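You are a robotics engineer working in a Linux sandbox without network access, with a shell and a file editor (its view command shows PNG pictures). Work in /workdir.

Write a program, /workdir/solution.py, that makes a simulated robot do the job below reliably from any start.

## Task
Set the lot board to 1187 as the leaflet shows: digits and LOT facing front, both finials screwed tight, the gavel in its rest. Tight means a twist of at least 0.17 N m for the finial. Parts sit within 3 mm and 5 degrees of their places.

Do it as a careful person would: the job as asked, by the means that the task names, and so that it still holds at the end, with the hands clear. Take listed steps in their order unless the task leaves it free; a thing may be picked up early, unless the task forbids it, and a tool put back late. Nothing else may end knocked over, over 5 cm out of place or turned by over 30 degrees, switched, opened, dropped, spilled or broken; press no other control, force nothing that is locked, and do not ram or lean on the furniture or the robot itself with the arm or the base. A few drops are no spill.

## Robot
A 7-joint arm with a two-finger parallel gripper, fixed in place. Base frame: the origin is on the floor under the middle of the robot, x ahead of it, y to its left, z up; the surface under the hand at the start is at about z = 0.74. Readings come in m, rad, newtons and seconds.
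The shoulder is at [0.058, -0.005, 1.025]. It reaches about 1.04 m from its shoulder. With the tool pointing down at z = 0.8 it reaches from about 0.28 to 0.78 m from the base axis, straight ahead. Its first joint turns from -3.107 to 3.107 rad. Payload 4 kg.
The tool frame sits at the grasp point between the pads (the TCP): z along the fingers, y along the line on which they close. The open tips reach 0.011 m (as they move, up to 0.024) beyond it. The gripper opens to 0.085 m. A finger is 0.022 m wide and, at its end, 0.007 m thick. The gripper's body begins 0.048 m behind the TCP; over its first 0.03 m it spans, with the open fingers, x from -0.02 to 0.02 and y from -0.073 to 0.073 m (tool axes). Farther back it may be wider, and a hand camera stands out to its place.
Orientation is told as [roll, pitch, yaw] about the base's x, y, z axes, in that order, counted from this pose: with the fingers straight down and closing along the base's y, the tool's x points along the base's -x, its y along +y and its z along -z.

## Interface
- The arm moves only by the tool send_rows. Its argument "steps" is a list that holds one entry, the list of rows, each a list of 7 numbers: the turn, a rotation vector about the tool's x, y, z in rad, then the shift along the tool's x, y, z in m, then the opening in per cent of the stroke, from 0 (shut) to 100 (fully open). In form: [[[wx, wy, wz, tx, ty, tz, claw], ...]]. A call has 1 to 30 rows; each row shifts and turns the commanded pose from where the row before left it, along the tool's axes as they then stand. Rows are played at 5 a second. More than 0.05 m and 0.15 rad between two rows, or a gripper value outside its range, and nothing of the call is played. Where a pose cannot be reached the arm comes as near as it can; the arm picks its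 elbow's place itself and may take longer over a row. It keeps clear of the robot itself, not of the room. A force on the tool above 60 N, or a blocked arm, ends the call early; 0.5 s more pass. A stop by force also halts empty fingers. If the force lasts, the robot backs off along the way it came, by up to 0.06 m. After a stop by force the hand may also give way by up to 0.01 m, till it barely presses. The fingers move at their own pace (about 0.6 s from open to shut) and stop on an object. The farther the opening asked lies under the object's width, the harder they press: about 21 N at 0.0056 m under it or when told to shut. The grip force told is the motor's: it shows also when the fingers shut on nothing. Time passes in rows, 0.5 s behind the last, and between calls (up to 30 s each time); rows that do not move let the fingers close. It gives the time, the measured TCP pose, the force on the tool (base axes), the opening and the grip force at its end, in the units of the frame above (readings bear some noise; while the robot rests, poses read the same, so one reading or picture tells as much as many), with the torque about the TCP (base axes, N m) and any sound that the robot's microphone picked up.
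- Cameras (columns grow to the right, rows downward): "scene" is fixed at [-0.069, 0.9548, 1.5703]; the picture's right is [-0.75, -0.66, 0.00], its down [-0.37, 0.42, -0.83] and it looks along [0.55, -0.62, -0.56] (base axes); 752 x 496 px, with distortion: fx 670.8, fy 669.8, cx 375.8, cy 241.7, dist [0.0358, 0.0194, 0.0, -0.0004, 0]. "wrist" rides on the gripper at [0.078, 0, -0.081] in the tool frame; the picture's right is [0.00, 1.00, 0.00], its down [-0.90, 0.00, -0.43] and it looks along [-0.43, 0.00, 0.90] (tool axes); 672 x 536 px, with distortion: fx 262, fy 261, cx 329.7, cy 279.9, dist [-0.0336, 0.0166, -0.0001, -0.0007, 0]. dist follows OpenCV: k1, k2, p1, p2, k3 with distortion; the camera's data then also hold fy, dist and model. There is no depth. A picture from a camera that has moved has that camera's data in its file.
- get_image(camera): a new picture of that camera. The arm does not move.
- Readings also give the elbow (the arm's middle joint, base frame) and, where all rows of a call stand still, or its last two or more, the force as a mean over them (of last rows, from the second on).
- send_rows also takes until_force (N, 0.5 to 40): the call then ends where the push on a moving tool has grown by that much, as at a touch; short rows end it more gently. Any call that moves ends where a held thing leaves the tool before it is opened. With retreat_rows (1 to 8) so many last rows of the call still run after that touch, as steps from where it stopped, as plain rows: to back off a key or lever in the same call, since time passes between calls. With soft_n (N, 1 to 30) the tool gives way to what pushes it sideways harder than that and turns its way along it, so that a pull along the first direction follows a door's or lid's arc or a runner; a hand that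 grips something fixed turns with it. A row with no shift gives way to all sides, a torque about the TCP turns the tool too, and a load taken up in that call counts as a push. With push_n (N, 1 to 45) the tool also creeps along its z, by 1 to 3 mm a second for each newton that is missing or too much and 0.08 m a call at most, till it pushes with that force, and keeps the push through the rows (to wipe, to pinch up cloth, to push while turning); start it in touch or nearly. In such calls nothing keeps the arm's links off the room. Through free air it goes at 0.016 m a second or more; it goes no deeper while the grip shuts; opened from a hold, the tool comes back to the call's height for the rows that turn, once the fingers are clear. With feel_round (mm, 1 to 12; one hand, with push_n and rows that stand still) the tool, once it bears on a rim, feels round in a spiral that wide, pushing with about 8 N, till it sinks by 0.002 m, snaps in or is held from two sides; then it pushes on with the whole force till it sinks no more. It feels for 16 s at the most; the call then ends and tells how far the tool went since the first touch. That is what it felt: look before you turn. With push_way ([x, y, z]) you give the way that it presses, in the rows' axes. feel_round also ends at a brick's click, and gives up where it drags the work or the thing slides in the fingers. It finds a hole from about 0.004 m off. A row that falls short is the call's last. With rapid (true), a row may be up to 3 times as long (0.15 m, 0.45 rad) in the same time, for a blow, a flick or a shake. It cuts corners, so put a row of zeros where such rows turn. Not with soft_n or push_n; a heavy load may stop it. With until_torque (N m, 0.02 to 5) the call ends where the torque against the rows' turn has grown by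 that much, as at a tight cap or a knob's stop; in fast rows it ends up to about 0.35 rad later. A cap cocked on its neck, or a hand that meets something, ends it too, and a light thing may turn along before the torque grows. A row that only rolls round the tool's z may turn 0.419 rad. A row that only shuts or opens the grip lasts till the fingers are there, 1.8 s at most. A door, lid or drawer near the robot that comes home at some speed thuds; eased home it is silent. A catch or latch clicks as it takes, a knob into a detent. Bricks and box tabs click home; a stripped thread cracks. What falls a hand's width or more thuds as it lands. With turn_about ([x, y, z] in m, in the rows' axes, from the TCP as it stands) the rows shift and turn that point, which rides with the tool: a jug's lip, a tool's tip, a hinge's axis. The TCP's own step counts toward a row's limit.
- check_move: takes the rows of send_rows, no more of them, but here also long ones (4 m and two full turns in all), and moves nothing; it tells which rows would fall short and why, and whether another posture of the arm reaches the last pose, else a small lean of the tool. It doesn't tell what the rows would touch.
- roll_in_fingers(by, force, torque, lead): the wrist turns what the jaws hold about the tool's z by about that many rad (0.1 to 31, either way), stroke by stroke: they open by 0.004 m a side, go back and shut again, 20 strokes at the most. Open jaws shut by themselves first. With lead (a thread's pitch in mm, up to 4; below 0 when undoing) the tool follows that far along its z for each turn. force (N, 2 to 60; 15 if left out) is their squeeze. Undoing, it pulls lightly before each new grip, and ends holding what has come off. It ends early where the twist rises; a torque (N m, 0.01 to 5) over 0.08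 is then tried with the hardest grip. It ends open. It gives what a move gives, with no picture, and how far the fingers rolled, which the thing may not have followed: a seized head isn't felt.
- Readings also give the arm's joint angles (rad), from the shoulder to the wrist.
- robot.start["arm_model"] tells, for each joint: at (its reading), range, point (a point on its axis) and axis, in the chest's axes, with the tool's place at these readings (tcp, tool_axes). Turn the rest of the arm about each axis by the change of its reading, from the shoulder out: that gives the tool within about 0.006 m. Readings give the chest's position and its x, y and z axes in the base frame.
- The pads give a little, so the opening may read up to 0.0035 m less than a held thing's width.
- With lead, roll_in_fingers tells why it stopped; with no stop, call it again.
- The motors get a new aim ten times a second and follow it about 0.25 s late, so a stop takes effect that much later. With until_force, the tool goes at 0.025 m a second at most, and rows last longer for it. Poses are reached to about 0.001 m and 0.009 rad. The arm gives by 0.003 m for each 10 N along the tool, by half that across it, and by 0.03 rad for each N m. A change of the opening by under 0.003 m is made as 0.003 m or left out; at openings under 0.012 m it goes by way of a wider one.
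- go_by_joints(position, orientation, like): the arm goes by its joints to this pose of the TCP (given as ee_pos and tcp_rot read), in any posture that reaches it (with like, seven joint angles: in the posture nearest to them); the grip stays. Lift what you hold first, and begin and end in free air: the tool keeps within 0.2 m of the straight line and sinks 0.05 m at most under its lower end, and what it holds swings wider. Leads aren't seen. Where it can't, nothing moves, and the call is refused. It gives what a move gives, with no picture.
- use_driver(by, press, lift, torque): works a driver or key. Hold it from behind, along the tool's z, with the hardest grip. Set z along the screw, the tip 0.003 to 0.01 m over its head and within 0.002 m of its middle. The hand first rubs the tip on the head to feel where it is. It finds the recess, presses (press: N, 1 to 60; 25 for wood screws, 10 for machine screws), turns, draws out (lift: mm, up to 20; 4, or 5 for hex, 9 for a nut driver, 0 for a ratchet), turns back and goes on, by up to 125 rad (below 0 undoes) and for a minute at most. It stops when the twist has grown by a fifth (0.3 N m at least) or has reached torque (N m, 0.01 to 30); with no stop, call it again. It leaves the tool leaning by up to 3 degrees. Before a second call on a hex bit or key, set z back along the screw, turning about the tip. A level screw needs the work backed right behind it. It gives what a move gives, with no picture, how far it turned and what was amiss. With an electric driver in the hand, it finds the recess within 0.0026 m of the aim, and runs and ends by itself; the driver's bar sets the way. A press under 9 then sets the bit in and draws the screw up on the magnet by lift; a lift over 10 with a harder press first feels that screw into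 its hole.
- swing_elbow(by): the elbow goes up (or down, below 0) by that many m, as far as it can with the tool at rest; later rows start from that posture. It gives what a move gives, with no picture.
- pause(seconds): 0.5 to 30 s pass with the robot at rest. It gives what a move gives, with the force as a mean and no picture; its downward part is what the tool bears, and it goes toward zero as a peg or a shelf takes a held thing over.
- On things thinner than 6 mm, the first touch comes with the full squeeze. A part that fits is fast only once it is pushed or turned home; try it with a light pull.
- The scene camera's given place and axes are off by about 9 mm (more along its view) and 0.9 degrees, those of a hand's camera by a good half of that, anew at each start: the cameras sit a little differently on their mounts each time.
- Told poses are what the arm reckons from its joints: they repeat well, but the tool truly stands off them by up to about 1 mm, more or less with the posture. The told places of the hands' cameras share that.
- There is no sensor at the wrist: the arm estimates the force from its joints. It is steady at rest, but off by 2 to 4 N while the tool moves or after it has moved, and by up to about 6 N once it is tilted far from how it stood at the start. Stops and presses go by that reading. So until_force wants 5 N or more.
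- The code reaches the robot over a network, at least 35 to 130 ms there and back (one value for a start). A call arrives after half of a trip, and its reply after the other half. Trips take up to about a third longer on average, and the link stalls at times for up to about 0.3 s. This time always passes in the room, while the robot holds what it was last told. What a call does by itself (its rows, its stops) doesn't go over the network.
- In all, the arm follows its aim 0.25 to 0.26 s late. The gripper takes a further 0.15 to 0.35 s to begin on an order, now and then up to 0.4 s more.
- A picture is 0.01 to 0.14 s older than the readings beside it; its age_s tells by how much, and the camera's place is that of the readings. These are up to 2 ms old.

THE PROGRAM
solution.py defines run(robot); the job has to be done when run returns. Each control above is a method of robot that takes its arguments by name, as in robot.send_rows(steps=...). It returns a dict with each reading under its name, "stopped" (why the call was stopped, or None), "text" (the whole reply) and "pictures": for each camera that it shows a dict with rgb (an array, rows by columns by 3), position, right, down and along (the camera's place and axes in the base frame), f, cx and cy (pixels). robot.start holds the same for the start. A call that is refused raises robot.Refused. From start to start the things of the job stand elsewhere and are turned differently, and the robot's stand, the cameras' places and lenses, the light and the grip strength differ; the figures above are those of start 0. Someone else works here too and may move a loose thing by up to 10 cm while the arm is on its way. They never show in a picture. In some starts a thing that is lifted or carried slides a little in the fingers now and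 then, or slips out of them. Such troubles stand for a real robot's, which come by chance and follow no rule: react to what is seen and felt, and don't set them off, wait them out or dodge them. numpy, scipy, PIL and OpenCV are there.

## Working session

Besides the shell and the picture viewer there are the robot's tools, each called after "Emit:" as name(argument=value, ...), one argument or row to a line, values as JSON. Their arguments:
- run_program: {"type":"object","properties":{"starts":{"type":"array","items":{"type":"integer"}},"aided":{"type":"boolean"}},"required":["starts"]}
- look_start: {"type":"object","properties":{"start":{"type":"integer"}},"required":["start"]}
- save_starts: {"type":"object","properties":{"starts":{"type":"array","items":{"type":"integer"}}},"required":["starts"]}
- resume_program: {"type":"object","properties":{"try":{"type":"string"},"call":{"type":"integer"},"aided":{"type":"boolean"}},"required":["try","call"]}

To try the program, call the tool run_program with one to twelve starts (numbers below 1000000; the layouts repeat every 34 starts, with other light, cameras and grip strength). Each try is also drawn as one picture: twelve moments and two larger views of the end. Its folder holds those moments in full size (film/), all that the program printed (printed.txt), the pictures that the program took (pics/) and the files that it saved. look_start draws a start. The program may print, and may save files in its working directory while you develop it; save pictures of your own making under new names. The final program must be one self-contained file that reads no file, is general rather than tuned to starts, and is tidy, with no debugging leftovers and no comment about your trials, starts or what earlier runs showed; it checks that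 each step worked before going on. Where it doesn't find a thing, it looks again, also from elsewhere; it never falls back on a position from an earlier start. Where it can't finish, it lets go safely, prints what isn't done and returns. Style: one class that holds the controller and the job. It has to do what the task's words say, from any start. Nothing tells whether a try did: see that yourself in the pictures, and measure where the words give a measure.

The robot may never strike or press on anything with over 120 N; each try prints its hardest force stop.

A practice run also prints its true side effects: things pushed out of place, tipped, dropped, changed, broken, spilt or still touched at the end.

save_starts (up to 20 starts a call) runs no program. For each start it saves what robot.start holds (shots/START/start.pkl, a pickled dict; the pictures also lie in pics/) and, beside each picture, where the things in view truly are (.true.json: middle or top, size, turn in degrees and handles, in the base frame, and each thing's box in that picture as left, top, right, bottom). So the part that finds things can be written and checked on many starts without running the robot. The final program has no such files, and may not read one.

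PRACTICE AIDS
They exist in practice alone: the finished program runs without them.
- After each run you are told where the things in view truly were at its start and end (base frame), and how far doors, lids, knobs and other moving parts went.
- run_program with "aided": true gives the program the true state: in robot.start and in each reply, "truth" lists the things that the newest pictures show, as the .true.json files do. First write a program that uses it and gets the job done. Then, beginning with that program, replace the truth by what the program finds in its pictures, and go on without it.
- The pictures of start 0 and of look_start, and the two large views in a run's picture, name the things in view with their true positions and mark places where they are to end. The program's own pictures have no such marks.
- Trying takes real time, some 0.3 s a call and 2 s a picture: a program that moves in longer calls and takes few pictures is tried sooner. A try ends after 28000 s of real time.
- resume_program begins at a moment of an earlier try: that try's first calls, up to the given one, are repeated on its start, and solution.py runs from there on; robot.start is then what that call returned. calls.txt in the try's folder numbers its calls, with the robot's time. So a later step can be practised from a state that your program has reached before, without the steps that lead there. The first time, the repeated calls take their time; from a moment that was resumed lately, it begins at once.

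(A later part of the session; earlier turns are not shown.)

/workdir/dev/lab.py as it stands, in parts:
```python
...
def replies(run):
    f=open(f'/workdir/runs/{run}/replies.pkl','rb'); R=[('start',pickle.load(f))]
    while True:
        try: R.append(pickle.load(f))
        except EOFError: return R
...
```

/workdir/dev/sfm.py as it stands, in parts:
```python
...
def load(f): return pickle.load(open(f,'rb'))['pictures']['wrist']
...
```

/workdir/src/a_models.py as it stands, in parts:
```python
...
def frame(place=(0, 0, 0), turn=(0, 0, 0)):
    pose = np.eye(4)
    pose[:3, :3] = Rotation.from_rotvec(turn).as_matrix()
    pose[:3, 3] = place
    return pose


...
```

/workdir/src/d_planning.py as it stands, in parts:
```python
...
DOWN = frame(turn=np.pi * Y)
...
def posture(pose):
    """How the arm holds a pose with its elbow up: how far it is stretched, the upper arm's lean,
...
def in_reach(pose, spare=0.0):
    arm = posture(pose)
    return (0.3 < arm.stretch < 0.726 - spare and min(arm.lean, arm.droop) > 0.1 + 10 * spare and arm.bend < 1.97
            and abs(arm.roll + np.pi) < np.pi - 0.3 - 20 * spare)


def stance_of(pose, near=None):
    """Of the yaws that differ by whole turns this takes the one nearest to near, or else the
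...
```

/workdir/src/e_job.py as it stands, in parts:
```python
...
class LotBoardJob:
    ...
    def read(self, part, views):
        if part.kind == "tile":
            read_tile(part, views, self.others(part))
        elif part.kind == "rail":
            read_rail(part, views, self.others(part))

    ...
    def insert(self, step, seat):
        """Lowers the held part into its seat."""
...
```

```bash
cd /workdir && for d in runs/030_*; do echo "== $d"; grep -a "roll_in" $d/log.txt | sed -e 's/roll_in_fingers fingers rolled://' -e 's/stopped: the twist at the wrist rose to the torque asked for/TORQ/' -e 's/\[.*//' | tr -d '\n' | tr -s ' '; echo; done; cat src/d_planning.py
```

```text
== runs/030_start34
 #183 16.93 | strokes: 6 #184 15.533 | strokes: 6 #185 5.166 | strokes: 4 | TORQ #186 3.997 | strokes: 4 #187 0.209 | strokes: 2 | TORQ #216 17.453 | strokes: 6 #217 15.708 | strokes: 6 #218 5.079 | strokes: 4 | TORQ #219 3.543 | strokes: 5 | TORQ 
== runs/030_start35
 #208 17.104 | strokes: 6 #209 15.533 | strokes: 6 #210 5.166 | strokes: 4 | TORQ #211 0.524 | strokes: 2 | TORQ #240 17.628 | strokes: 6 #241 15.708 | strokes: 6 #242 4.154 | strokes: 3 #243 0.367 | strokes: 2 | TORQ 
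== runs/030_start36
 #266 17.279 | strokes: 6 #267 15.708 | strokes: 6 #268 4.712 | strokes: 4 | TORQ #269 0.524 | strokes: 2 | TORQ #298 17.802 | strokes: 6 #299 15.708 | strokes: 6 #300 4.276 | strokes: 4 | TORQ #301 0.035 | strokes: 2 | TORQ 
== runs/030_start37
 #173 17.104 | strokes: 6 #174 15.708 | strokes: 6 #175 5.166 | strokes: 4 | TORQ #176 2.129 | strokes: 5 | TORQ #266 17.628 | strokes: 6 #267 15.708 | strokes: 6 #268 4.276 | strokes: 4 | TORQ #269 0.908 | strokes: 2 | TORQ 
== runs/030_start38
 #173 16.755 | strokes: 6 #174 15.708 | strokes: 6 #175 5.166 | strokes: 4 | TORQ #176 0.384 | strokes: 2 | TORQ #245 17.453 | strokes: 6 #246 15.533 | strokes: 6 #247 4.712 | strokes: 4 | TORQ #248 0.297 | strokes: 2 | TORQ 
== runs/030_start39
 #277 17.279 | strokes: 6 #278 15.533 | strokes: 6 #279 5.533 | strokes: 4 | TORQ #280 3.997 | strokes: 3 #281 0.471 | strokes: 2 | TORQ #311 17.628 | strokes: 6 #312 15.708 | strokes: 6 #313 4.625 | strokes: 4 | TORQ #314 3.997 | strokes: 3 #315 0.506 | strokes: 2 | TORQ 
== runs/030_start40
 #209 17.104 | strokes: 6 #210 15.708 | strokes: 6 #211 5.079 | strokes: 4 | TORQ #212 3.997 | strokes: 3 #213 0.489 | strokes: 2 | TORQ #300 17.628 | strokes: 6 #301 15.708 | strokes: 6 #302 5.201 | strokes: 4 | TORQ #303 3.997 | strokes: 3 #304 0.995 | strokes: 2 #344 0.035 | strokes: 2 | TORQ #345 3.997 | strokes: 2 #346 0.367 | strokes: 2 | TORQ 
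== runs/030_start41
 #304 17.104 | strokes: 6 #305 15.533 | strokes: 6 #306 4.887 | strokes: 4 | TORQ #307 0.541 | strokes: 2 | TORQ #337 17.628 | strokes: 6 #338 15.708 | strokes: 6 #339 4.712 | strokes: 4 | TORQ #340 0.908 | strokes: 2 | TORQ 
== runs/030_start42
 #199 17.279 | strokes: 6 #200 15.708 | strokes: 6 #201 4.712 | strokes: 4 | TORQ #202 0.908 | strokes: 2 | TORQ #231 17.802 | strokes: 6 #232 15.708 | strokes: 6 #233 4.276 | strokes: 4 | TORQ #234 0.908 | strokes: 2 | TORQ 
== runs/030_start43
 #180 17.104 | strokes: 6 #181 15.533 | strokes: 6 #182 4.712 | strokes: 4 | TORQ #183 0.506 | strokes: 2 | TORQ #234 17.453 | strokes: 6 #235 15.708 | strokes: 6 #236 4.259 | strokes: 4 | TORQ #237 0.384 | strokes: 2 | TORQ 
== runs/030_start66
 #192 16.755 | strokes: 6 #193 15.708 | strokes: 6 #194 5.149 | strokes: 4 | TORQ #195 0.506 | strokes: 2 | TORQ #248 17.453 | strokes: 6 #249 15.708 | strokes: 6 #250 4.712 | strokes: 4 | TORQ #251 0.524 | strokes: 2 | TORQ 
== runs/030_start67
 #173 17.104 | strokes: 6 #174 15.708 | strokes: 6 #175 5.533 | strokes: 5 | TORQ #176 3.997 | strokes: 2 #177 0.995 | strokes: 3 #215 0.035 | strokes: 2 | TORQ #216 3.997 | strokes: 2 #217 0.995 | strokes: 1 #254 0.035 | strokes: 2 | TORQ #255 3.997 | strokes: 2 #256 0.541 | strokes: 2 | TORQ #318 17.628 | strokes: 6 #319 15.708 | strokes: 6 #320 5.201 | strokes: 4 | TORQ #321 3.997 | strokes: 3 #322 0.82 | strokes: 2 | TORQ 


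# The arm's reach and the hand's room. A stance is [x, y, z, yaw, lean about x, lean about y].

DOWN = frame(turn=np.pi * Y)
SHOULDER = np.array([0.06, 0, 1.025])
UPPER_ARM, FOREARM, WRIST = 0.42, 0.3145, 0.3095


def pose_of(stance):
    return frame(stance[:3], (*stance[4:], 0)) @ frame(turn=Z * stance[3]) @ DOWN


def posture(pose):
    """How the arm holds a pose with its elbow up: how far it is stretched, the upper arm's lean,
    the wrist's bend, the downward part of that, and the hand's roll, which the last joint allows
    from -2 pi to 0. Where the wrist is nearly straight the elbow takes a share of the roll."""
    arm = pose[:3, 3] - WRIST * pose[:3, 2] - SHOULDER
    stretch, bearing = length(arm), np.arctan2(arm[1], arm[0])
    along = (stretch ** 2 + UPPER_ARM ** 2 - FOREARM ** 2) / (2 * stretch)
    lean = np.arccos(arm[2] / stretch) - np.arccos(min(1, along / UPPER_ARM))
    forearm = arm - UPPER_ARM * direction(lean, bearing)
    slope = np.arccos(forearm[2] / length(forearm))
    bend = np.arccos(direction(slope, bearing) @ pose[:3, 2])
    ahead = direction(slope - max(0, 0.7 - bend), bearing) @ pose[:3, :3]
    return Record(stretch=stretch, lean=lean, bend=bend, droop=direction(slope + QUARTER, bearing) @ pose[:3, 2],
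                  roll=-(np.arctan2(ahead[1], -ahead[0]) % (2 * np.pi)))


def in_reach(pose, spare=0.0):
    arm = posture(pose)
    return (0.3 < arm.stretch < 0.726 - spare and min(arm.lean, arm.droop) > 0.1 + 10 * spare and arm.bend < 1.97
            and abs(arm.roll + np.pi) < np.pi - 0.3 - 20 * spare)


def stance_of(pose, near=None):
    """Of the yaws that differ by whole turns this takes the one nearest to near, or else the
    one that the last joint allows."""
    axis = np.cross(pose[:3, 2], Z)
    lean = axis / np.sinc(np.arccos(np.clip(-pose[2, 2], -1, 1)) / np.pi)
    upright = frame(turn=-lean) @ pose @ DOWN
    yaw = np.arctan2(upright[1, 0], upright[0, 0])
    if near is None:
        near = np.arctan2(pose[1, 3], pose[0, 3]) + posture(pose).roll
    return np.array([*pose[:3, 3], near + (yaw - near + np.pi) % (2 * np.pi) - np.pi, *lean[:2]])


def between(start, end, step, turn):
    """Stances on the way from start to end, both included."""
    gap = end - start
    count = max(length(gap[:3]) / step, (abs(gap[3]) + length(gap[4:])) / turn, 1)
    return np.linspace(start, end, int(np.ceil(count)) + 1)


def clear_part(start, end, is_clear):
    """The stances on the straight way from start to end, as far as they are clear."""
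    return [start, *itertools.takewhile(is_clear, between(start, end, 0.015, 0.08)[1:])]


def is_open(start, end, is_clear):
    return np.allclose(clear_part(start, end, is_clear)[-1], end, 0, 1e-4)


def detour(start, goal, is_clear):
    """A clear way between two stances, or None. A tree of ways grows from either end till they meet."""
    def grow(tree, aim):
        way = min(tree, key=lambda way: length((way[-1] - aim) * (1, 1, 1, 0.15, 0.3, 0.3)))
        ahead = clear_part(way[-1], aim, is_clear)
        tree += [[*way, stance] for stance in ahead[:0:-4]]
        return [*way, ahead[-1]]

    random, trees = np.random.default_rng(0), [[[start]], [[goal]]]
    for side in (0, 1) * 300:
        aim = start + random.uniform(-0.3, 1.3, 6).clip(0, 1) * (goal - start)
        aim[4:] *= random.random()
        aim += random.normal((-0.05, 0, 0.07, 0, 0, 0), (0.08, 0.08, 0.08, 0.4, 0.15, 0.15))
        there = grow(trees[side], aim)
        back = grow(trees[1 - side], there[-1])
        if np.allclose(there[-1], back[-1]):
            rest, way = (there + back[::-1])[::1 - 2 * side], [start]
            while len(rest) > 1:
                skip = next((k for k in range(len(rest) - 1, 1, -1) if is_open(rest[0], rest[k], is_clear)), 1)
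                rest = rest[skip:]
                way.append(rest[0])
            return way
    return None


def backed(pose, distance):
    return pose @ frame(-Z * distance)


def skin(solids, spacing):
    """Points that cover the surface of solids."""
    points = [part.points for part in solids]
    for part in solids:
        for corners in part.points[ConvexHull(part.points).simplices]:
            count = int(length(corners - np.roll(corners, 1, 0)).max() / spacing * 1.5) + 2
            a, b = np.tril_indices(count)
            points.append(np.column_stack([count - 1 - a, a - b, b]) / (count - 1) @ corners)
    points = np.vstack(points)
    return points[np.unique(np.round(points / spacing), axis=0, return_index=True)[1]]


@functools.cache
def hand_skin(opening):
    """Points on the hand, and the distance that each should keep from things."""
    parts = hand_model(opening)
    points = np.vstack([skin(parts[k:k + 2], 0.005) for k in (0, 3)]
                       + [skin([parts[2], parts[5]], 0.009), skin(parts[6:], 0.016)])
    return points, np.interp(-points[:, 2], (0.015, 0.09), (0.003, 0.012))


@functools.cache
def part_skin(kind):
    return skin(MODELS[kind], 0.006)


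def clearance(points, things):
    """How far points keep from the table and from things; at most 0.04."""
    gap = np.minimum(points[:, 2] - TABLE + 0.0015, 0.04)
    for item in things:
        local = carry(inverse(item.pose), points)
        low, high = bounds(item.kind)
        near = np.flatnonzero(((local > low - 0.04) & (local < high + 0.04)).all(1))
        if len(near):
            gap[near] = np.minimum(gap[near], depth_in(item.solids, local[near]))
    return gap


@functools.cache
def bounds(kind):
    points = np.vstack([part.points for part in MODELS[kind]])
    return points.min(0), points.max(0)


# Grasps: the tool's pose in the part's frame.

def grasps(across, width, cost, slanted_tips, turns=(0 * X,), price=1 / 15):
    """Grasps that close along across, either way round. For each of the slanted tips (slant, x, y,
    z) the wrist stands over the part's z, turned by slant degrees about the closing line, and
    the fingertips are at x, y, z (mm). All are repeated for each of the turns. Each degree of slant
    adds price to the cost."""
    ways = []
    for turn, (slant, *tip), side in itertools.product(turns, slanted_tips, (1, -1)):
        pose = frame(np.array(tip) * MM, across * np.radians(slant))
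        pose[:3, :3] = pose[:3, :3] @ np.column_stack([np.cross(Z, side * across), side * across, -Z])
        ways.append(Record(tool=frame(turn=turn) @ backed(pose, fingertip(width * MM) * MM), width=width * MM,
                           cost=cost + price * abs(slant)))
    return ways


def mirrored(slanted_tips):
    """The slanted tips, and those from the opposite side."""
    return sorted({(side * slant, side * x, side * y, z) for slant, x, y, z in slanted_tips for side in (1, -1)})


def reaching(points, slants, depths):
    """Slanted tips, for closing along x, that reach past points (y, z) by the depths."""
    return [(slant, 0, y + depth * np.sin(np.radians(slant)), z - depth * np.cos(np.radians(slant)))
            for (y, z), slant, depth in itertools.product(points, slants, depths)]


UPSIDE_DOWN = 8
ALL_ROUND = range(-180, 180, 15)


def tile_grasps():
    """By the faces or by the long edges, from the top or from the bottom."""
    faces = [(slant, 0, slant / 10, 7 + slant / 10) for slant in range(0, 33, 8)]
    faces += [(45, 0, 0, 10), (60, 0, 0, 10), (90, 0, 0, 0)]
    edges = [(0, 0, 0, 14), (45, 4.5, 0, 14), (60, 2.5, 0, 14), (90, -3, 0, 0)]
    ways = []
    for turn, cost in ((0 * X, 0), (np.pi * Y, UPSIDE_DOWN)):
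        ways += grasps(X, 10, cost, mirrored(faces), [turn]) + grasps(Y, 46, cost + 3, mirrored(edges), [turn])
    return ways


def rail_grasps():
    """From the top and beside the middle, so that the camera sees a stud; or at the middle from any side."""
    ways = []
    for y, z, cost in ((30, -8, 0), (55, -8, 1), (30, 2, 1.2), (55, 2, 2.2)):
        ways += grasps(X, 26, cost, mirrored([(slant, 0, y, z) for slant in range(-24, 25, 12)]))
    for width, quarters, cost in ((26, 0, 2), (30, 1, 5), (30, -1, 5), (26, 2, UPSIDE_DOWN)):
        ways += grasps(X, width, cost, mirrored([(0, 0, 0, -8), (45, 0, 0, -3)]), [quarters * QUARTER * Y])
    return ways


def gavel_grasps():
    """By the neck, best with the hand leaning away from the row of tiles."""
    leans = ((-14, 9, 0), (-16, 8.4, 0.1), (-19, 7.5, 0.3), (-10, 10, 0.6), (-26, 5, 1),
             (0, 11, 2), (19, 7.5, 3), (45, 3, 4), (-45, 3, 4))
    return [way for lean, depth, cost in leans
            for way in grasps(X, 11, cost, [(0, 0, -38, -depth), (0, 0, -48, 1 - depth)], [np.radians(lean) * Y])]


def finial_grasps():
    """By the collar; the first way is from straight above."""
    tips = [(0, 0, 0, -4.5), (12, 0, 4, -2.3), (24, 0, 6, 0), (45, 0, 2, -2), (55, 0, 3.5, 2),
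            (65, 0, 5, 4), (78, 0, 7.5, 5.5), (90, 0, 9.7, 6), (102, 0, 7.5, 0), (114, 0, 5.3, -2)]
    return grasps(X, 23.5, 0, tips) + grasps(X, 23.5, 3, [(slant, 0, 3.5, 2) for slant in (78, 90, 102)])


def odd_grasps():
    """Grasps that serve only to get a fallen part out of a tight corner."""
    tile = grasps(X, 10, 0, reaching(itertools.product((-14, 14), (-26, 0, 26)), ALL_ROUND, [4]), price=0)
    tile += grasps(X, 46, 0, reaching([(0, z) for z in range(-26, 27, 13)], ALL_ROUND, (3, -1)), [QUARTER * Z], 0)
    tile += grasps(X, 70, 1, reaching([(y, 0) for y in (-14, 0, 14)], ALL_ROUND, (3, -1)), [QUARTER * Y], 0)
    rail = []
    for y, (width, quarters) in itertools.product((0, 30, 55, 85, 115), ((26, (0, 2)), (30, (1, -1)))):
        tips = mirrored(reaching([(y, 0)], range(-45, 46, 15), (8, -2)))
        rail += grasps(X, width, y / 20, tips, np.outer(quarters, QUARTER * Y))
    gavel = grasps(X, 66, 0, reaching([(0, 0)], range(-30, 31, 15), (10, 4)))
    for y, width in ((-48, 11), (-75, 12), (-110, 13)):
        tips = reaching([(y, 0)], range(-30, 31, 15), [4])
        gavel += grasps(X, width, -y / 30, tips, np.outer(range(-4, 5), 0.4 * Y))
    finial = grasps(X, 23.5, 0, reaching([(0, 0)], range(0, 181, 15), (4, 1)), price=0)
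    finial += grasps(X, 32, 1, [(slant, -9, 7, 0) for slant in range(60, 121, 15)], [QUARTER * Y], 0)
    return {"tile": tile, "rail": rail, "gavel": gavel, "finial": finial}


GRASPS = {"tile": tile_grasps(), "rail": rail_grasps(), "gavel": gavel_grasps(), "finial": finial_grasps()}
ODD_GRASPS = odd_grasps()

# How a part may be put down to be taken anew: first upright or nearly so; then in ways from
# which it can be stood upright, or from which it settles by itself.
STAGES = {
    "tile": ([0 * X], [QUARTER * X, -QUARTER * X, QUARTER * Y, -QUARTER * Y]),
    "rail": ([0 * X], [QUARTER * X, -QUARTER * X]),
    "gavel": ([0.055 * X], [0.5 * Y, -0.5 * Y, 0.8 * Y, -0.8 * Y]),
    "finial": ([0 * X, -0.2 * X, -0.4 * X, -0.55 * X], []),
}


def likenesses(kind, pose):
    """The poses that mean the same: a finial is alike all round, the gavel either way up."""
    if kind != "finial":
        return [pose, pose @ FLIPS[3]] if kind == "gavel" else [pose]
    if abs(pose[2, 2]) > 0.8:
        return [pose @ frame(turn=Z * k * np.pi / 6) for k in range(12)]
    level = np.arctan2(pose[2, 0], -pose[2, 1])
    return [pose @ frame(turn=Z * (level + roll)) for roll in (0, 0.15, -0.15, 0.3, -0.3)]


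def awkwardness(tool):
    stance, arm = stance_of(tool), posture(tool)
    return (0.3 * abs(stance[3] + np.pi / 2) + length(stance[4:]) + 2 * abs(tool[2, 1])
            + 20 * max(0, arm.stretch - 0.7) + 5 * max(0, 0.4 - arm.bend))
```

```bash
cd /workdir && cat > /tmp/q1.py <<'EOF'
import pickle, sys, numpy as np
sys.path.insert(0,'/workdir')
src=''.join(open('/workdir/src/'+f).read() for f in sorted(__import__('os').listdir('/workdir/src')) if f.endswith('.py'))
exec(src)
np.set_printoptions(precision=3,suppress=True,linewidth=200)
import glob
for d in sorted(glob.glob('runs/030_*')):
    f=open(d+'/replies.pkl','rb'); st=pickle.load(f); n=0
    out=[]
    while True:
        try: name,r=pickle.load(f)
        except EOFError: break
        if isinstance(r,str): continue
        n+=1
        if name=='roll_in_fingers' or (d.endswith('67') and 214<=n<=223):
            T=frame(r['ee_pos'],Rotation.from_euler('xyz',r['tcp_rot']).as_rotvec())@DOWN
            p=posture(T)
            if d.endswith('67'): print(n,name,stance_of(T),'roll %.2f'%p.roll,in_reach(T,-0.005),np.array(r['joint angles']))
            out.append('%.2f/%.2f'%(p.roll,r['joint angles'][6]))
    print(d,' '.join(out))
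EOF
python3 /tmp/q1.py
```

```text
runs/030_start34 -0.11/-2.96 -6.22/-2.81 -4.41/-1.18 -5.25/-1.94 -5.59/-2.25 -0.23/-2.94 -0.22/-2.94 -4.56/-1.25 -4.11/-0.85
runs/030_start35 -0.14/-2.92 -6.24/-2.77 -4.15/-0.93 -4.80/-1.50 -0.23/-2.93 -0.25/-2.94 -4.40/-1.08 -5.02/-1.62
runs/030_start36 -0.32/-3.02 -0.33/-3.04 -4.42/-1.15 -5.09/-1.72 -0.39/-3.00 -0.40/-3.01 -3.76/-0.51 -3.87/-0.60
runs/030_start37 -0.23/-2.98 -0.26/-3.00 -4.55/-1.28 -3.88/-0.69 -0.32/-2.94 -0.33/-2.95 -3.87/-0.61 -3.81/-0.56
runs/030_start38 -6.11/-2.75 -6.11/-2.76 -4.14/-0.94 -4.70/-1.46 -0.14/-2.94 -6.26/-2.79 -3.82/-0.61 -4.17/-0.92
runs/030_start39 -0.22/-2.97 -0.06/-2.83 -4.85/-1.51 -5.69/-2.25 -5.55/-2.13 -0.14/-2.85 -0.15/-2.86 -4.16/-0.87 -5.00/-1.60 -5.54/-2.08
runs/030_start40 -0.25/-2.99 -0.25/-3.00 -4.85/-1.54 -5.69/-2.27 -5.55/-2.15 -0.33/-2.94 -0.32/-2.95 -4.65/-1.28 -5.48/-1.99 -5.98/-2.42 -1.61/1.42 -5.61/-2.08 -5.99/-2.41
runs/030_start41 -0.12/-2.91 -6.26/-2.77 -4.07/-0.85 -3.63/-0.47 -0.22/-2.92 -0.23/-2.93 -3.95/-0.69 -3.94/-0.68
runs/030_start42 -0.32/-3.00 -0.34/-3.04 -4.20/-0.95 -4.11/-0.88 -0.39/-3.00 -0.40/-3.01 -3.74/-0.49 -3.64/-0.41
runs/030_start43 -0.11/-2.97 -6.22/-2.82 -4.05/-0.85 -4.62/-1.37 -0.06/-2.86 -0.05/-2.87 -3.67/-0.47 -4.21/-0.95
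runs/030_start66 -0.04/-2.88 -0.04/-2.89 -4.27/-1.06 -4.82/-1.55 -0.33/-2.99 -0.34/-3.00 -4.12/-0.86 -4.73/-1.38
173 roll_in_fingers [ 0.57   0.222  0.894  0.175 -0.002 -0.01 ] roll -0.24 True [ 0.81   0.791  0.759  1.353 -0.548  1.203 -2.978]
174 roll_in_fingers [ 0.569  0.223  0.893  0.171 -0.014 -0.017] roll -0.26 True [ 0.815  0.787  0.747  1.358 -0.525  1.187 -3.   ]
175 roll_in_fingers [ 0.57   0.222  0.893 -4.661 -0.011 -0.012] roll -5.09 True [ 0.628  0.724  0.386  1.342 -0.264  1.121 -1.738]
176 roll_in_fingers [ 0.57   0.222  0.893 -5.496 -0.007 -0.01 ] roll -5.92 True [ 0.731  0.756  0.59   1.349 -0.419  1.155 -2.459]
177 roll_in_fingers [ 0.57   0.222  0.893 -5.433 -0.005 -0.004] roll -5.85 True [ 0.717  0.754  0.571  1.34  -0.408  1.162 -2.402]
214 send_rows [ 0.569  0.221  0.891 -1.569 -0.002  0.002] roll -1.98 True [ 0.246  0.738 -0.3    1.318  0.225  1.119  1.   ]
215 roll_in_fingers [ 0.57   0.222  0.891 -1.627 -0.003  0.   ] roll -2.04 True [ 0.255  0.737 -0.288  1.318  0.216  1.119  0.949]
216 roll_in_fingers [ 0.57   0.223  0.891 -5.632  0.     0.003] roll -6.04 True [ 0.742  0.773  0.632  1.337 -0.463  1.182 -2.562]
217 roll_in_fingers [ 0.57   0.223  0.891 -5.841 -0.003  0.001] roll -6.25 False [ 0.768  0.784  0.681  1.339 -0.497  1.194 -2.749]
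218 send_rows [ 0.57   0.223  0.891 -5.841 -0.003  0.001] roll -6.25 False [ 0.768  0.784  0.681  1.339 -0.497  1.194 -2.749]
219 send_rows [ 0.57   0.223  0.947 -5.841 -0.003  0.001] roll -6.25 False [ 0.77   0.728  0.705  1.25  -0.459  1.323 -2.784]
220 swing_elbow [ 0.571  0.223  0.947 -5.841 -0.003  0.001] roll -6.25 False [ 0.579  0.672  0.319  1.239 -0.206  1.264 -2.964]
221 send_rows [ 0.57   0.223  0.947 -5.841 -0.003  0.001] roll -6.25 False [ 0.579  0.672  0.321  1.239 -0.206  1.264 -2.964]
222 send_rows [ 0.57   0.223  0.99  -5.841 -0.003  0.001] roll -6.25 False [ 0.579  0.642  0.332  1.15  -0.199  1.381 -2.974]
223 go_by_joints [ 0.48   0.1    1.09  -1.575  0.002 -0.002] roll -1.81 True [ 0.195  0.286 -0.049  1.377  0.014  1.475  1.323]
254 roll_in_fingers [ 0.57   0.223  0.891 -1.677 -0.003  0.   ] roll -2.09 True [ 0.265  0.737 -0.272  1.314  0.204  1.119  0.904]
255 roll_in_fingers [ 0.57   0.223  0.891 -5.679 -0.003 -0.002] roll -6.09 False [ 0.752  0.771  0.642  1.342 -0.468  1.178 -2.606]
256 roll_in_fingers [ 0.57   0.222  0.892 -5.426 -0.001 -0.002] roll -5.84 True [ 0.719  0.757  0.578  1.342 -0.421  1.162 -2.386]
318 roll_in_fingers [ 0.569 -0.022  0.896 -0.345 -0.011 -0.011] roll -0.32 True [ 0.489  0.744  0.922  1.543 -0.621  1.157 -2.932]
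319 roll_in_fingers [ 0.57  -0.022  0.894 -0.344 -0.011 -0.001] roll -0.32 True [ 0.478  0.745  0.904  1.534 -0.607  1.159 -2.944]
320 roll_in_fingers [ 0.569 -0.022  0.894 -4.532 -0.012 -0.   ] roll -4.50 True [ 0.187  0.627  0.367  1.52  -0.232  1.037 -1.157]
321 roll_in_fingers [ 0.57  -0.021  0.894 -5.367 -0.011  0.004] roll -5.34 True [ 0.311  0.661  0.581  1.522 -0.38   1.077 -1.871]
322 roll_in_fingers [ 0.569 -0.022  0.895 -5.801 -0.02   0.003] roll -5.78 True [ 0.379  0.684  0.696  1.525 -0.45   1.1   -2.246]
runs/030_start67 -0.24/-2.98 -0.26/-3.00 -5.09/-1.74 -5.92/-2.46 -5.85/-2.40 -1.98/1.00 -2.04/0.95 -6.04/-2.56 -6.25/-2.75 -6.25/-2.75 -6.25/-2.78 -6.25/-2.96 -6.25/-2.96 -6.25/-2.97 -1.81/1.32 -2.09/0.90 -6.09/-2.61 -5.84/-2.39 -0.32/-2.93 -0.32/-2.94 -4.50/-1.16 -5.34/-1.87 -5.78/-2.25
```

```bash
cd /workdir && sed -n 72,135p runs/030_start36/log.txt | cut -c1-220; echo ...; sed -n 225,266p runs/030_start36/log.txt | cut -c1-220; for d in runs/030_*; do echo $d $(grep -a "picked" $d/log.txt | awk '{print $4}' | tr '\n' ' '); done
```

```text
      fit #116 refit tile 0.76 [704.8 365.4 783.   -0.   -0.  -13.9] d [ 0.6 -0.3 -0.  -0.  -0.  -0.2] 
      fit #116 refit tile 0.76 [704.9 365.4 782.8  -0.   -0.1 -13.8] d [ 0.1  0.1 -0.2 -0.  -0.1  0.1] 
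  studied #116 tile 8 0.96 [704.8 365.4 783.   -0.   -0.  -13.9]
  plan tile 3 of 1187 grasp [ 0. -5. 32.] [ 0.    0.28 -0.96] gap 0.018 at [ 0.7   0.36  0.81 -1.81  0.27 -0.07] to seat [ 0.57  0.02  0.83 -1.57  0.28  0.  ]
      fit #119 pick tile 0.95 [705.6 366.8 783.   -0.   -0.  -13.6] d [ 0.5  1.5 -0.  -0.  -0.   0.3] 
      fit #119 pick tile 0.82 [704.9 365.4 783.   -0.   -0.  -13.9] d [ 0.1  0.  -0.  -0.   0.  -0. ] 
      move #121 True [703.7 360.5 814.9] err [ 0.4 -0.7 -1.   0.1 -2.2  0.6] [0.5, -2.9, 0.1] 0.0278
  picked #122 0.01 42.4
      move #123 True [703.7 360.5 854.9] err [-0.7 -0.9  0.   0.1 -2.2  0.6] [1.0, -2.2, -2.3] 0.01
      grip #127 0.54 [567.5  32.1 857.2  22.5  -0.3  -1.9] d [ 0.3  7.8 -5.8 22.6 -0.3 -1.9] 
      fit #127 refit_board board 0.78 [529.2  49.9 740.7   0.    0.    0.1] d [ 0.1 -0.1  0.3 -0.  -0.   0. ] 
      move #128 True [569.6  25.8 904. ] err [-0.6 -0.9 -0.4 -4.4 -3.2 -4.3] [-0.7, -0.2, -1.0] 0.01
      grip #129 0.39 [569.1  17.8 857.3 -22.7   0.1   1.7] d [  0.2   5.4 -13.8   0.1   0.   -0. ] 
      fit #129 refit_board board 0.64 [529.2  50.3 740.6   0.    0.    0.1] d [-0.   0.4 -0.1 -0.  -0.   0. ] 
      move #130 True [569.2  13.  909.5] err [-1.2  0.3 -0.3 -6.  -1.9 -7.8] [0.3, -2.9, -1.5] 0.01
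      grip #131 0.50 [568.1  17.2 876.6   1.2  -0.4  -0.8] d [ 0.1 -1.4 -0.4  1.4 -0.  -0.4] 
      fit #131 refit_board board 0.73 [529.4  49.8 740.4  -0.    0.    0. ] d [ 0.2 -0.5 -0.1 -0.  -0.  -0. ] 
   #132 send_rows stopped in row 5: the force on the tool changed by as much as was asked; the commanded pose now lies on the row's line, as far along as the tool got [0.4, -1.4, 0.3] [0.44, 0.28, -0.13] 0.01
      move #132 False [570.8  19.7 880.4] err [ -1.9  -2.1  12.3 -12.3  -0.1  -5.9] [0.4, -1.4, 0.3] 0.01
   #133 send_rows stopped in row 2: the force on the tool changed by as much as was asked; the commanded pose now lies on the row's line, as far along as the tool got [0.5, -1.8, -0.2] [0.43, 0.22, -0.13] 0.01
      move #133 False [569.6  20.  876. ] err [-0.2 -2.8 16.3  3.2  1.7  7.2] [0.5, -1.8, -0.2] 0.01
   #134 send_rows stopped in row 4: the force on the tool changed by as much as was asked; the commanded pose now lies on the row's line, as far along as the tool got [0.1, -2.4, 0.5] [0.41, 0.21, -0.12] 0.01
      move #134 False [569.4  17.2 848.3] err [-0.3 -0.2 44.  -2.   0.  -0.5] [0.1, -2.4, 0.5] 0.01
   #135 send_rows the tool went since the first touch: [-0.0013, -0.0012, -0.0009] [2.7, 0.7, 6.9] [0.22, -0.06, -0.11] 0.01
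   #136 send_rows the tool went since the first touch: [-0.0011, 0.0, -0.0006] [1.9, -3.2, 4.1] [0.32, -0.05, 0.0] 0.01
   #137 send_rows the tool went since the first touch: [-0.0009, -0.0008, -0.0003] [3.2, 0.7, 4.7] [0.08, 0.03, 0.04] 0.01
      grip #139 0.54 [563.6  10.2 867.9 -22.2   0.6  -2.9] d [  0.1  -7.6  -8.7 -21.2   0.1  -0.5] 
      fit #139 refit_board board 0.74 [529.3  50.1 740.4  -0.    0.    0.1] d [-0.1  0.3 -0.1 -0.  -0.   0. ] 
      move #140 True [569.5  10.8 902. ] err [  0.3  -4.3   0.   -9.6 -12.2  -6.7] [-0.5, -8.9, 0.2] 0.01
SETBACK #141 in measure_grip the tile can't be made out in the fingers
   #142 swing_elbow out of reach, approached as far as the arm can: row 1 [0.1, -7.9, -1.3] [0.35, 0.11, 0.1] 0.01
SETBACK #145 in measure_grip the tile can't be made out in the fingers
   #146 send_rows stopped in row 3: the force on the tool changed by as much as was asked; the commanded pose now lies on the row's line, as far along as the tool got [2.1, -3.6, -0.4] [0.48, 0.33, 0.37] 0.01
      move #146 False [380.1   6.7 825.6] err [-0.3 -0.2  3.  -3.4 -0.2 -0. ] [2.1, -3.6, -0.4] 0.01
   #147 send_rows stopped in row 4: the force on the tool changed by as much as was asked; the commanded pose now lies on the row's line, as far along as the tool got [1.4, -3.4, -0.1] [0.39, 0.25, 0.27] 0.01
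      move #147 False [380.1   6.7 813.1] err [-0.3 -0.4 15.5 -2.4 -2.2  0.6] [1.4, -3.4, -0.1] 0.01
  stock #170 board None 0.0 [529.3  49.6 740.4  -0.    0.    0.1]
  stock #170 leaflet None 0.0 [775.1  37.4 740.   -0.   -0.   -1.7]
  stock #170 tile 4 0.73 [469.5 250.5 783.   -0.    0.   19.5]
  stock #170 tile 7 0.56 [428.7 367.3 783.   -0.   -0.   18.7]
  stock #170 tile 3 0.86 [689.6 305.7 783.    0.    0.  -13.8]
  stock #170 rail None 0.43 [ 704.6 -202.6  755.     0.     0.  -173. ]
  stock #170 gavel None 0.0 [ 442.4 -173.   757.6    3.1   -0.4  -15.8]
  stock #170 finial None 0.0 [ 590.6 -159.3  747.     0.    -0.    -1.4]
  stock #170 finial None 0.0 [ 562.  -203.7  747.     0.    -0.     1.5]
  stock #170 tile None 0.23 [379.   34.5 775.   -0.   -0.   -0.2]
      fit #175 refit tile 0.43 [378.7  35.  775.   -0.   -0.    0.4] d [-0.3  0.5 -0.  -0.  -0.   0.6] 
      fit #175 refit tile 0.71 [379.8  34.9 774.4  -0.2  -0.9   0.3] d [ 1.  -0.1 -0.6 -0.2 -0.9 -0.1] 
      fit #175 refit tile 0.70 [379.8  34.9 774.4  -0.2  -0.9   0.3] d [ 0.  0.  0. -0.  0.  0.] 
  studied #175 tile 8 0.9 [379.8  34.9 774.4  -0.2  -0.9   0.3]
  plan tile 3 of 1187 grasp [ 0.  0. 31.] [ 0.  0. -1.] gap 0.018 at [ 0.38  0.04  0.81 -1.57 -0.   -0.02] to seat [ 0.57  0.02  0.83 -1.57 -0.    0.  ]
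      fit #178 pick tile 0.85 [379.2  34.5 774.4  -0.2  -0.9   0.8] d [-0.6 -0.4  0.   0.  -0.   0.4] 
      fit #178 pick tile 0.76 [379.7  34.8 774.4  -0.2  -0.9   0.7] d [-0.1 -0.1  0.   0.  -0.   0.3] 
      move #180 True [379.2  35.  805.6] err [-0.7  1.  -0.3  4.4 -1.3 -3.5] [0.5, -1.4, 1.7] 0.0278
  picked #181 0.01 43.0
      move #182 True [379.2  35.  845.6] err [ 0.6  1.4 -0.3  4.4  0.7 -5.4] [1.3, -0.5, -0.8] 0.01
      grip #186 0.86 [569.4  25.6 859.9   0.1  -0.5   0.2] d [-0.1  0.4 -4.1  0.1 -0.2  0. ] 
      fit #186 refit_board board 0.63 [529.2  50.1 740.4  -0.    0.    0.1] d [-0.1  0.5  0.  -0.   0.  -0. ] 
      move #187 True [569.1  24.6 882.7] err [-0.2  0.2 -0.1 -5.8  2.2  4.3] [-0.9, -0.3, 0.0] 0.01
      move #188 True [569.3  24.3 878.9] err [-0.3 -0.3 -0.2 -2.7  4.4  7.6] [0.6, -1.0, 0.3] 0.01
      move #189 True [569.3  24.3 834.9] err [-0.4  0.2  0.4 -2.7  4.4  7.6] [0.8, -2.6, 0.5] 0.01
      fit #192 refit_board board 0.70 [529.   49.7 740.3  -0.    0.    0.1] d [-0.1 -0.3 -0.2 -0.   0.  -0. ] 
      fit #192 inspect tile 0.94 [569.1  24.1 799.4  -0.4   0.    0.4] d [ 0.   0.3  0.1 -0.4  0.   0.3] 
DONE #192 tile 3 of 1187 t 370.4 real 789
...
      fit #310 refit gavel 0.70 [ 442.5 -172.6  757.6    3.1   -0.4  -16.1] d [-0.   0.5 -0.  -0.  -0.  -0.2] 
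      fit #310 refit gavel 0.70 [ 442.4 -172.5  757.7    2.6   -1.   -15.9] d [-0.1 -0.   0.1 -0.5 -0.6  0.1] 
  studied #310 gavel None 0.0 [ 442.5 -172.6  757.6    3.1   -0.4  -16.1]
  plan gavel grasp [ -4. -48.  16.] [ 0.24  0.   -0.97] gap 0.018 at [ 0.43 -0.22  0.77 -1.86 -0.02 -0.25] to seat [ 0.5   0.09  0.8  -1.57  0.   -0.24]
      fit #314 pick gavel 0.74 [ 442.2 -172.7  757.6    3.1   -0.4  -15.8] d [-0.3 -0.2  0.   0.   0.   0.3] 
      fit #314 pick gavel 0.71 [ 442.4 -172.6  757.6    3.1   -0.4  -15.9] d [-0.1 -0.1  0.  -0.   0.   0.1] 
      move #316 True [ 425.2 -218.4  770.6] err [ 0.2 -1.2 -0.3  1.3 -6.   0. ] [1.8, -0.8, -0.1] 0.0289
  picked #317 0.0111 42.9
      move #318 True [ 425.2 -218.4  810.6] err [ 0.3 -1.1 -0.   1.3 -6.   0. ] [1.6, -0.2, -1.2] 0.0111
      grip #322 0.73 [502.1 134.5 816.7   0.1  -0.3  -0.5] d [ 0.6 -1.  -1.8  0.  -0.3 -0.2] 
      fit #322 refit_board board 0.69 [528.8  49.5 740.2  -0.    0.    0. ] d [-0.2 -0.8 -0.6 -0.  -0.   0. ] 
      move #323 True [496.   87.4 820.7] err [ 0.4 -1.2 -1.1 -5.2 -0.5 -3.6] [2.1, -0.9, -1.3] 0.0111
      move #324 True [496.1  87.7 816.8] err [ 1.2 -1.1 -1.2 -7.2 -5.2 -0.7] [0.9, -0.2, -0.6] 0.0111
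      move #325 True [496.1  87.7 799.8] err [ 2.  -0.7  0.6 -9.1  1.4 -4.6] [1.6, 0.5, 3.9] 0.0111
      fit #328 refit_board board 0.78 [528.8  49.6 740.   -0.    0.    0.1] d [ 0.   0.  -0.1 -0.   0.   0. ] 
      fit #332 inspect gavel 0.95 [502.7 133.1 781.9   0.3   0.5  -0.3] d [ 2.2 -1.5  0.5  0.3  0.5 -0.4] 
SETBACK #332 in inspect the gavel is not in its seat
   #334 go_by_joints  [0.3, -1.2, -0.7] [0.21, -0.05, -0.19] 0.0229
  stock #353 board None 0.0 [528.7  49.7 740.    0.    0.    0. ]
  stock #353 leaflet None 0.0 [775.1  37.4 740.   -0.   -0.   -1.7]
  stock #353 tile 4 0.73 [469.5 250.5 783.   -0.    0.   19.5]
  stock #353 tile 3 0.86 [689.6 305.7 783.    0.    0.  -13.8]
  stock #353 gavel None 0.0 [502.5 132.8 781.9   0.3   0.5  -0.3]
      fit #358 refit gavel 0.96 [502.7 133.3 781.9   0.3   0.5  -0.3] d [ 0.3  0.5 -0.  -0.   0.   0. ] 
      fit #358 refit gavel 0.95 [502.7 133.3 782.   -0.3   0.   -0.5] d [-0.1 -0.   0.1 -0.5 -0.4 -0.2] 
  studied #358 gavel None 0.0 [502.7 133.3 781.9   0.3   0.5  -0.3]
  plan gavel grasp [ -4. -38.  15.] [ 0.28  0.   -0.96] gap 0.018 at [ 0.5   0.1   0.8  -1.58  0.   -0.27] to seat [ 0.5   0.1   0.8  -1.57  0.   -0.28]
      fit #361 pick gavel 0.96 [502.6 133.2 781.9   0.3   0.5  -0.3] d [-0.2 -0.2 -0.   0.  -0.  -0. ] 
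      fit #361 pick gavel 0.95 [502.7 133.3 781.9   0.3   0.5  -0.3] d [-0.1 -0.1 -0.   0.  -0.  -0. ] 
      move #363 True [498.2  95.2 797. ] err [-0.5 -0.   0.2 -3.9  3.  -0.8] [1.5, -0.1, -0.5] 0.0289
  picked #364 0.0137 42.9
      move #365 True [498.2  95.2 837. ] err [-0.3  0.2  0.8 -3.9  3.  -0.8] [1.7, -0.8, -1.2] 0.0137
      grip #367 0.82 [500.3 133.4 817.6  -0.1   0.2   0.1] d [-0.  -0.5 -0.1  0.   0.1 -0.2] 
      fit #367 refit_board board 0.75 [528.9  49.4 740.3   0.    0.    0.1] d [ 0.1 -0.3  0.2 -0.   0.   0.1] 
      move #368 True [496.7  97.6 818.6] err [ 0.3 -0.4  0.2 -2.1  7.  -1.6] [1.3, -0.5, -0.7] 0.0137
      move #369 True [495.7  97.3 814. ] err [-0.6 -0.2 -0.2 -2.6  5.4  2.5] [2.5, -0.3, -0.3] 0.0137
      move #370 True [495.7  97.3 797. ] err [-0.9 -0.2  0.5 -2.8  7.3  1.5] [2.3, -1.3, 0.4] 0.0137
      fit #373 refit_board board 0.78 [528.8  49.3 740.4   0.    0.    0.1] d [-0.1 -0.1  0.1 -0.   0.  -0. ] 
      fit #377 inspect gavel 0.94 [498.9 134.9 781.8   0.1   0.3   0.4] d [-1.6  0.6  0.   0.1  0.3  0.3] 
DONE #377 gavel t 1026.3 real 1757
   #379 go_by_joints  [0.4, -1.9, -0.8] [0.27, -0.02, -0.23] 0.0233
runs/030_start34 22.2 21.8 22.2 22.2 21.7 21.9 21.6 21.9
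runs/030_start35 33.8 33.8 33.3 33.9 34.0 33.7 33.8 33.4 34.0
runs/030_start36 43.0 42.4 42.3 42.4 43.0 43.2 42.5 42.5 42.6 42.9 42.9
runs/030_start37 26.3 26.8 27.9 26.7 26.7 26.8 26.7 27.1 26.7 26.6 26.6
runs/030_start38 35.4 34.7 34.5 35.4 34.8 34.7 35.1 34.2 35.4
runs/030_start39 20.5 20.8 20.8 20.6 21.0 20.7 21.0 20.6 20.3 20.5 20.7
runs/030_start40 20.4 21.0 20.6 20.8 20.9 20.5 20.8 20.9 20.7 20.6 20.7 20.9
runs/030_start41 31.7 31.6 31.7 31.3 31.3 32.5 31.4 31.5 31.7 31.8 31.8
runs/030_start42 26.7 27.1 26.3 27.1 26.6 26.8 26.7 26.7 27.1
runs/030_start43 39.9 39.6 39.3 39.8 39.7 39.9 39.4 39.6 39.6
runs/030_start66 36.1 35.8 35.8 35.3 36.6 35.8 36.6 35.7 35.4 35.8
runs/030_start67 20.5 21.4 20.5 21.0 20.6 21.1 20.7 21.2 20.5
```

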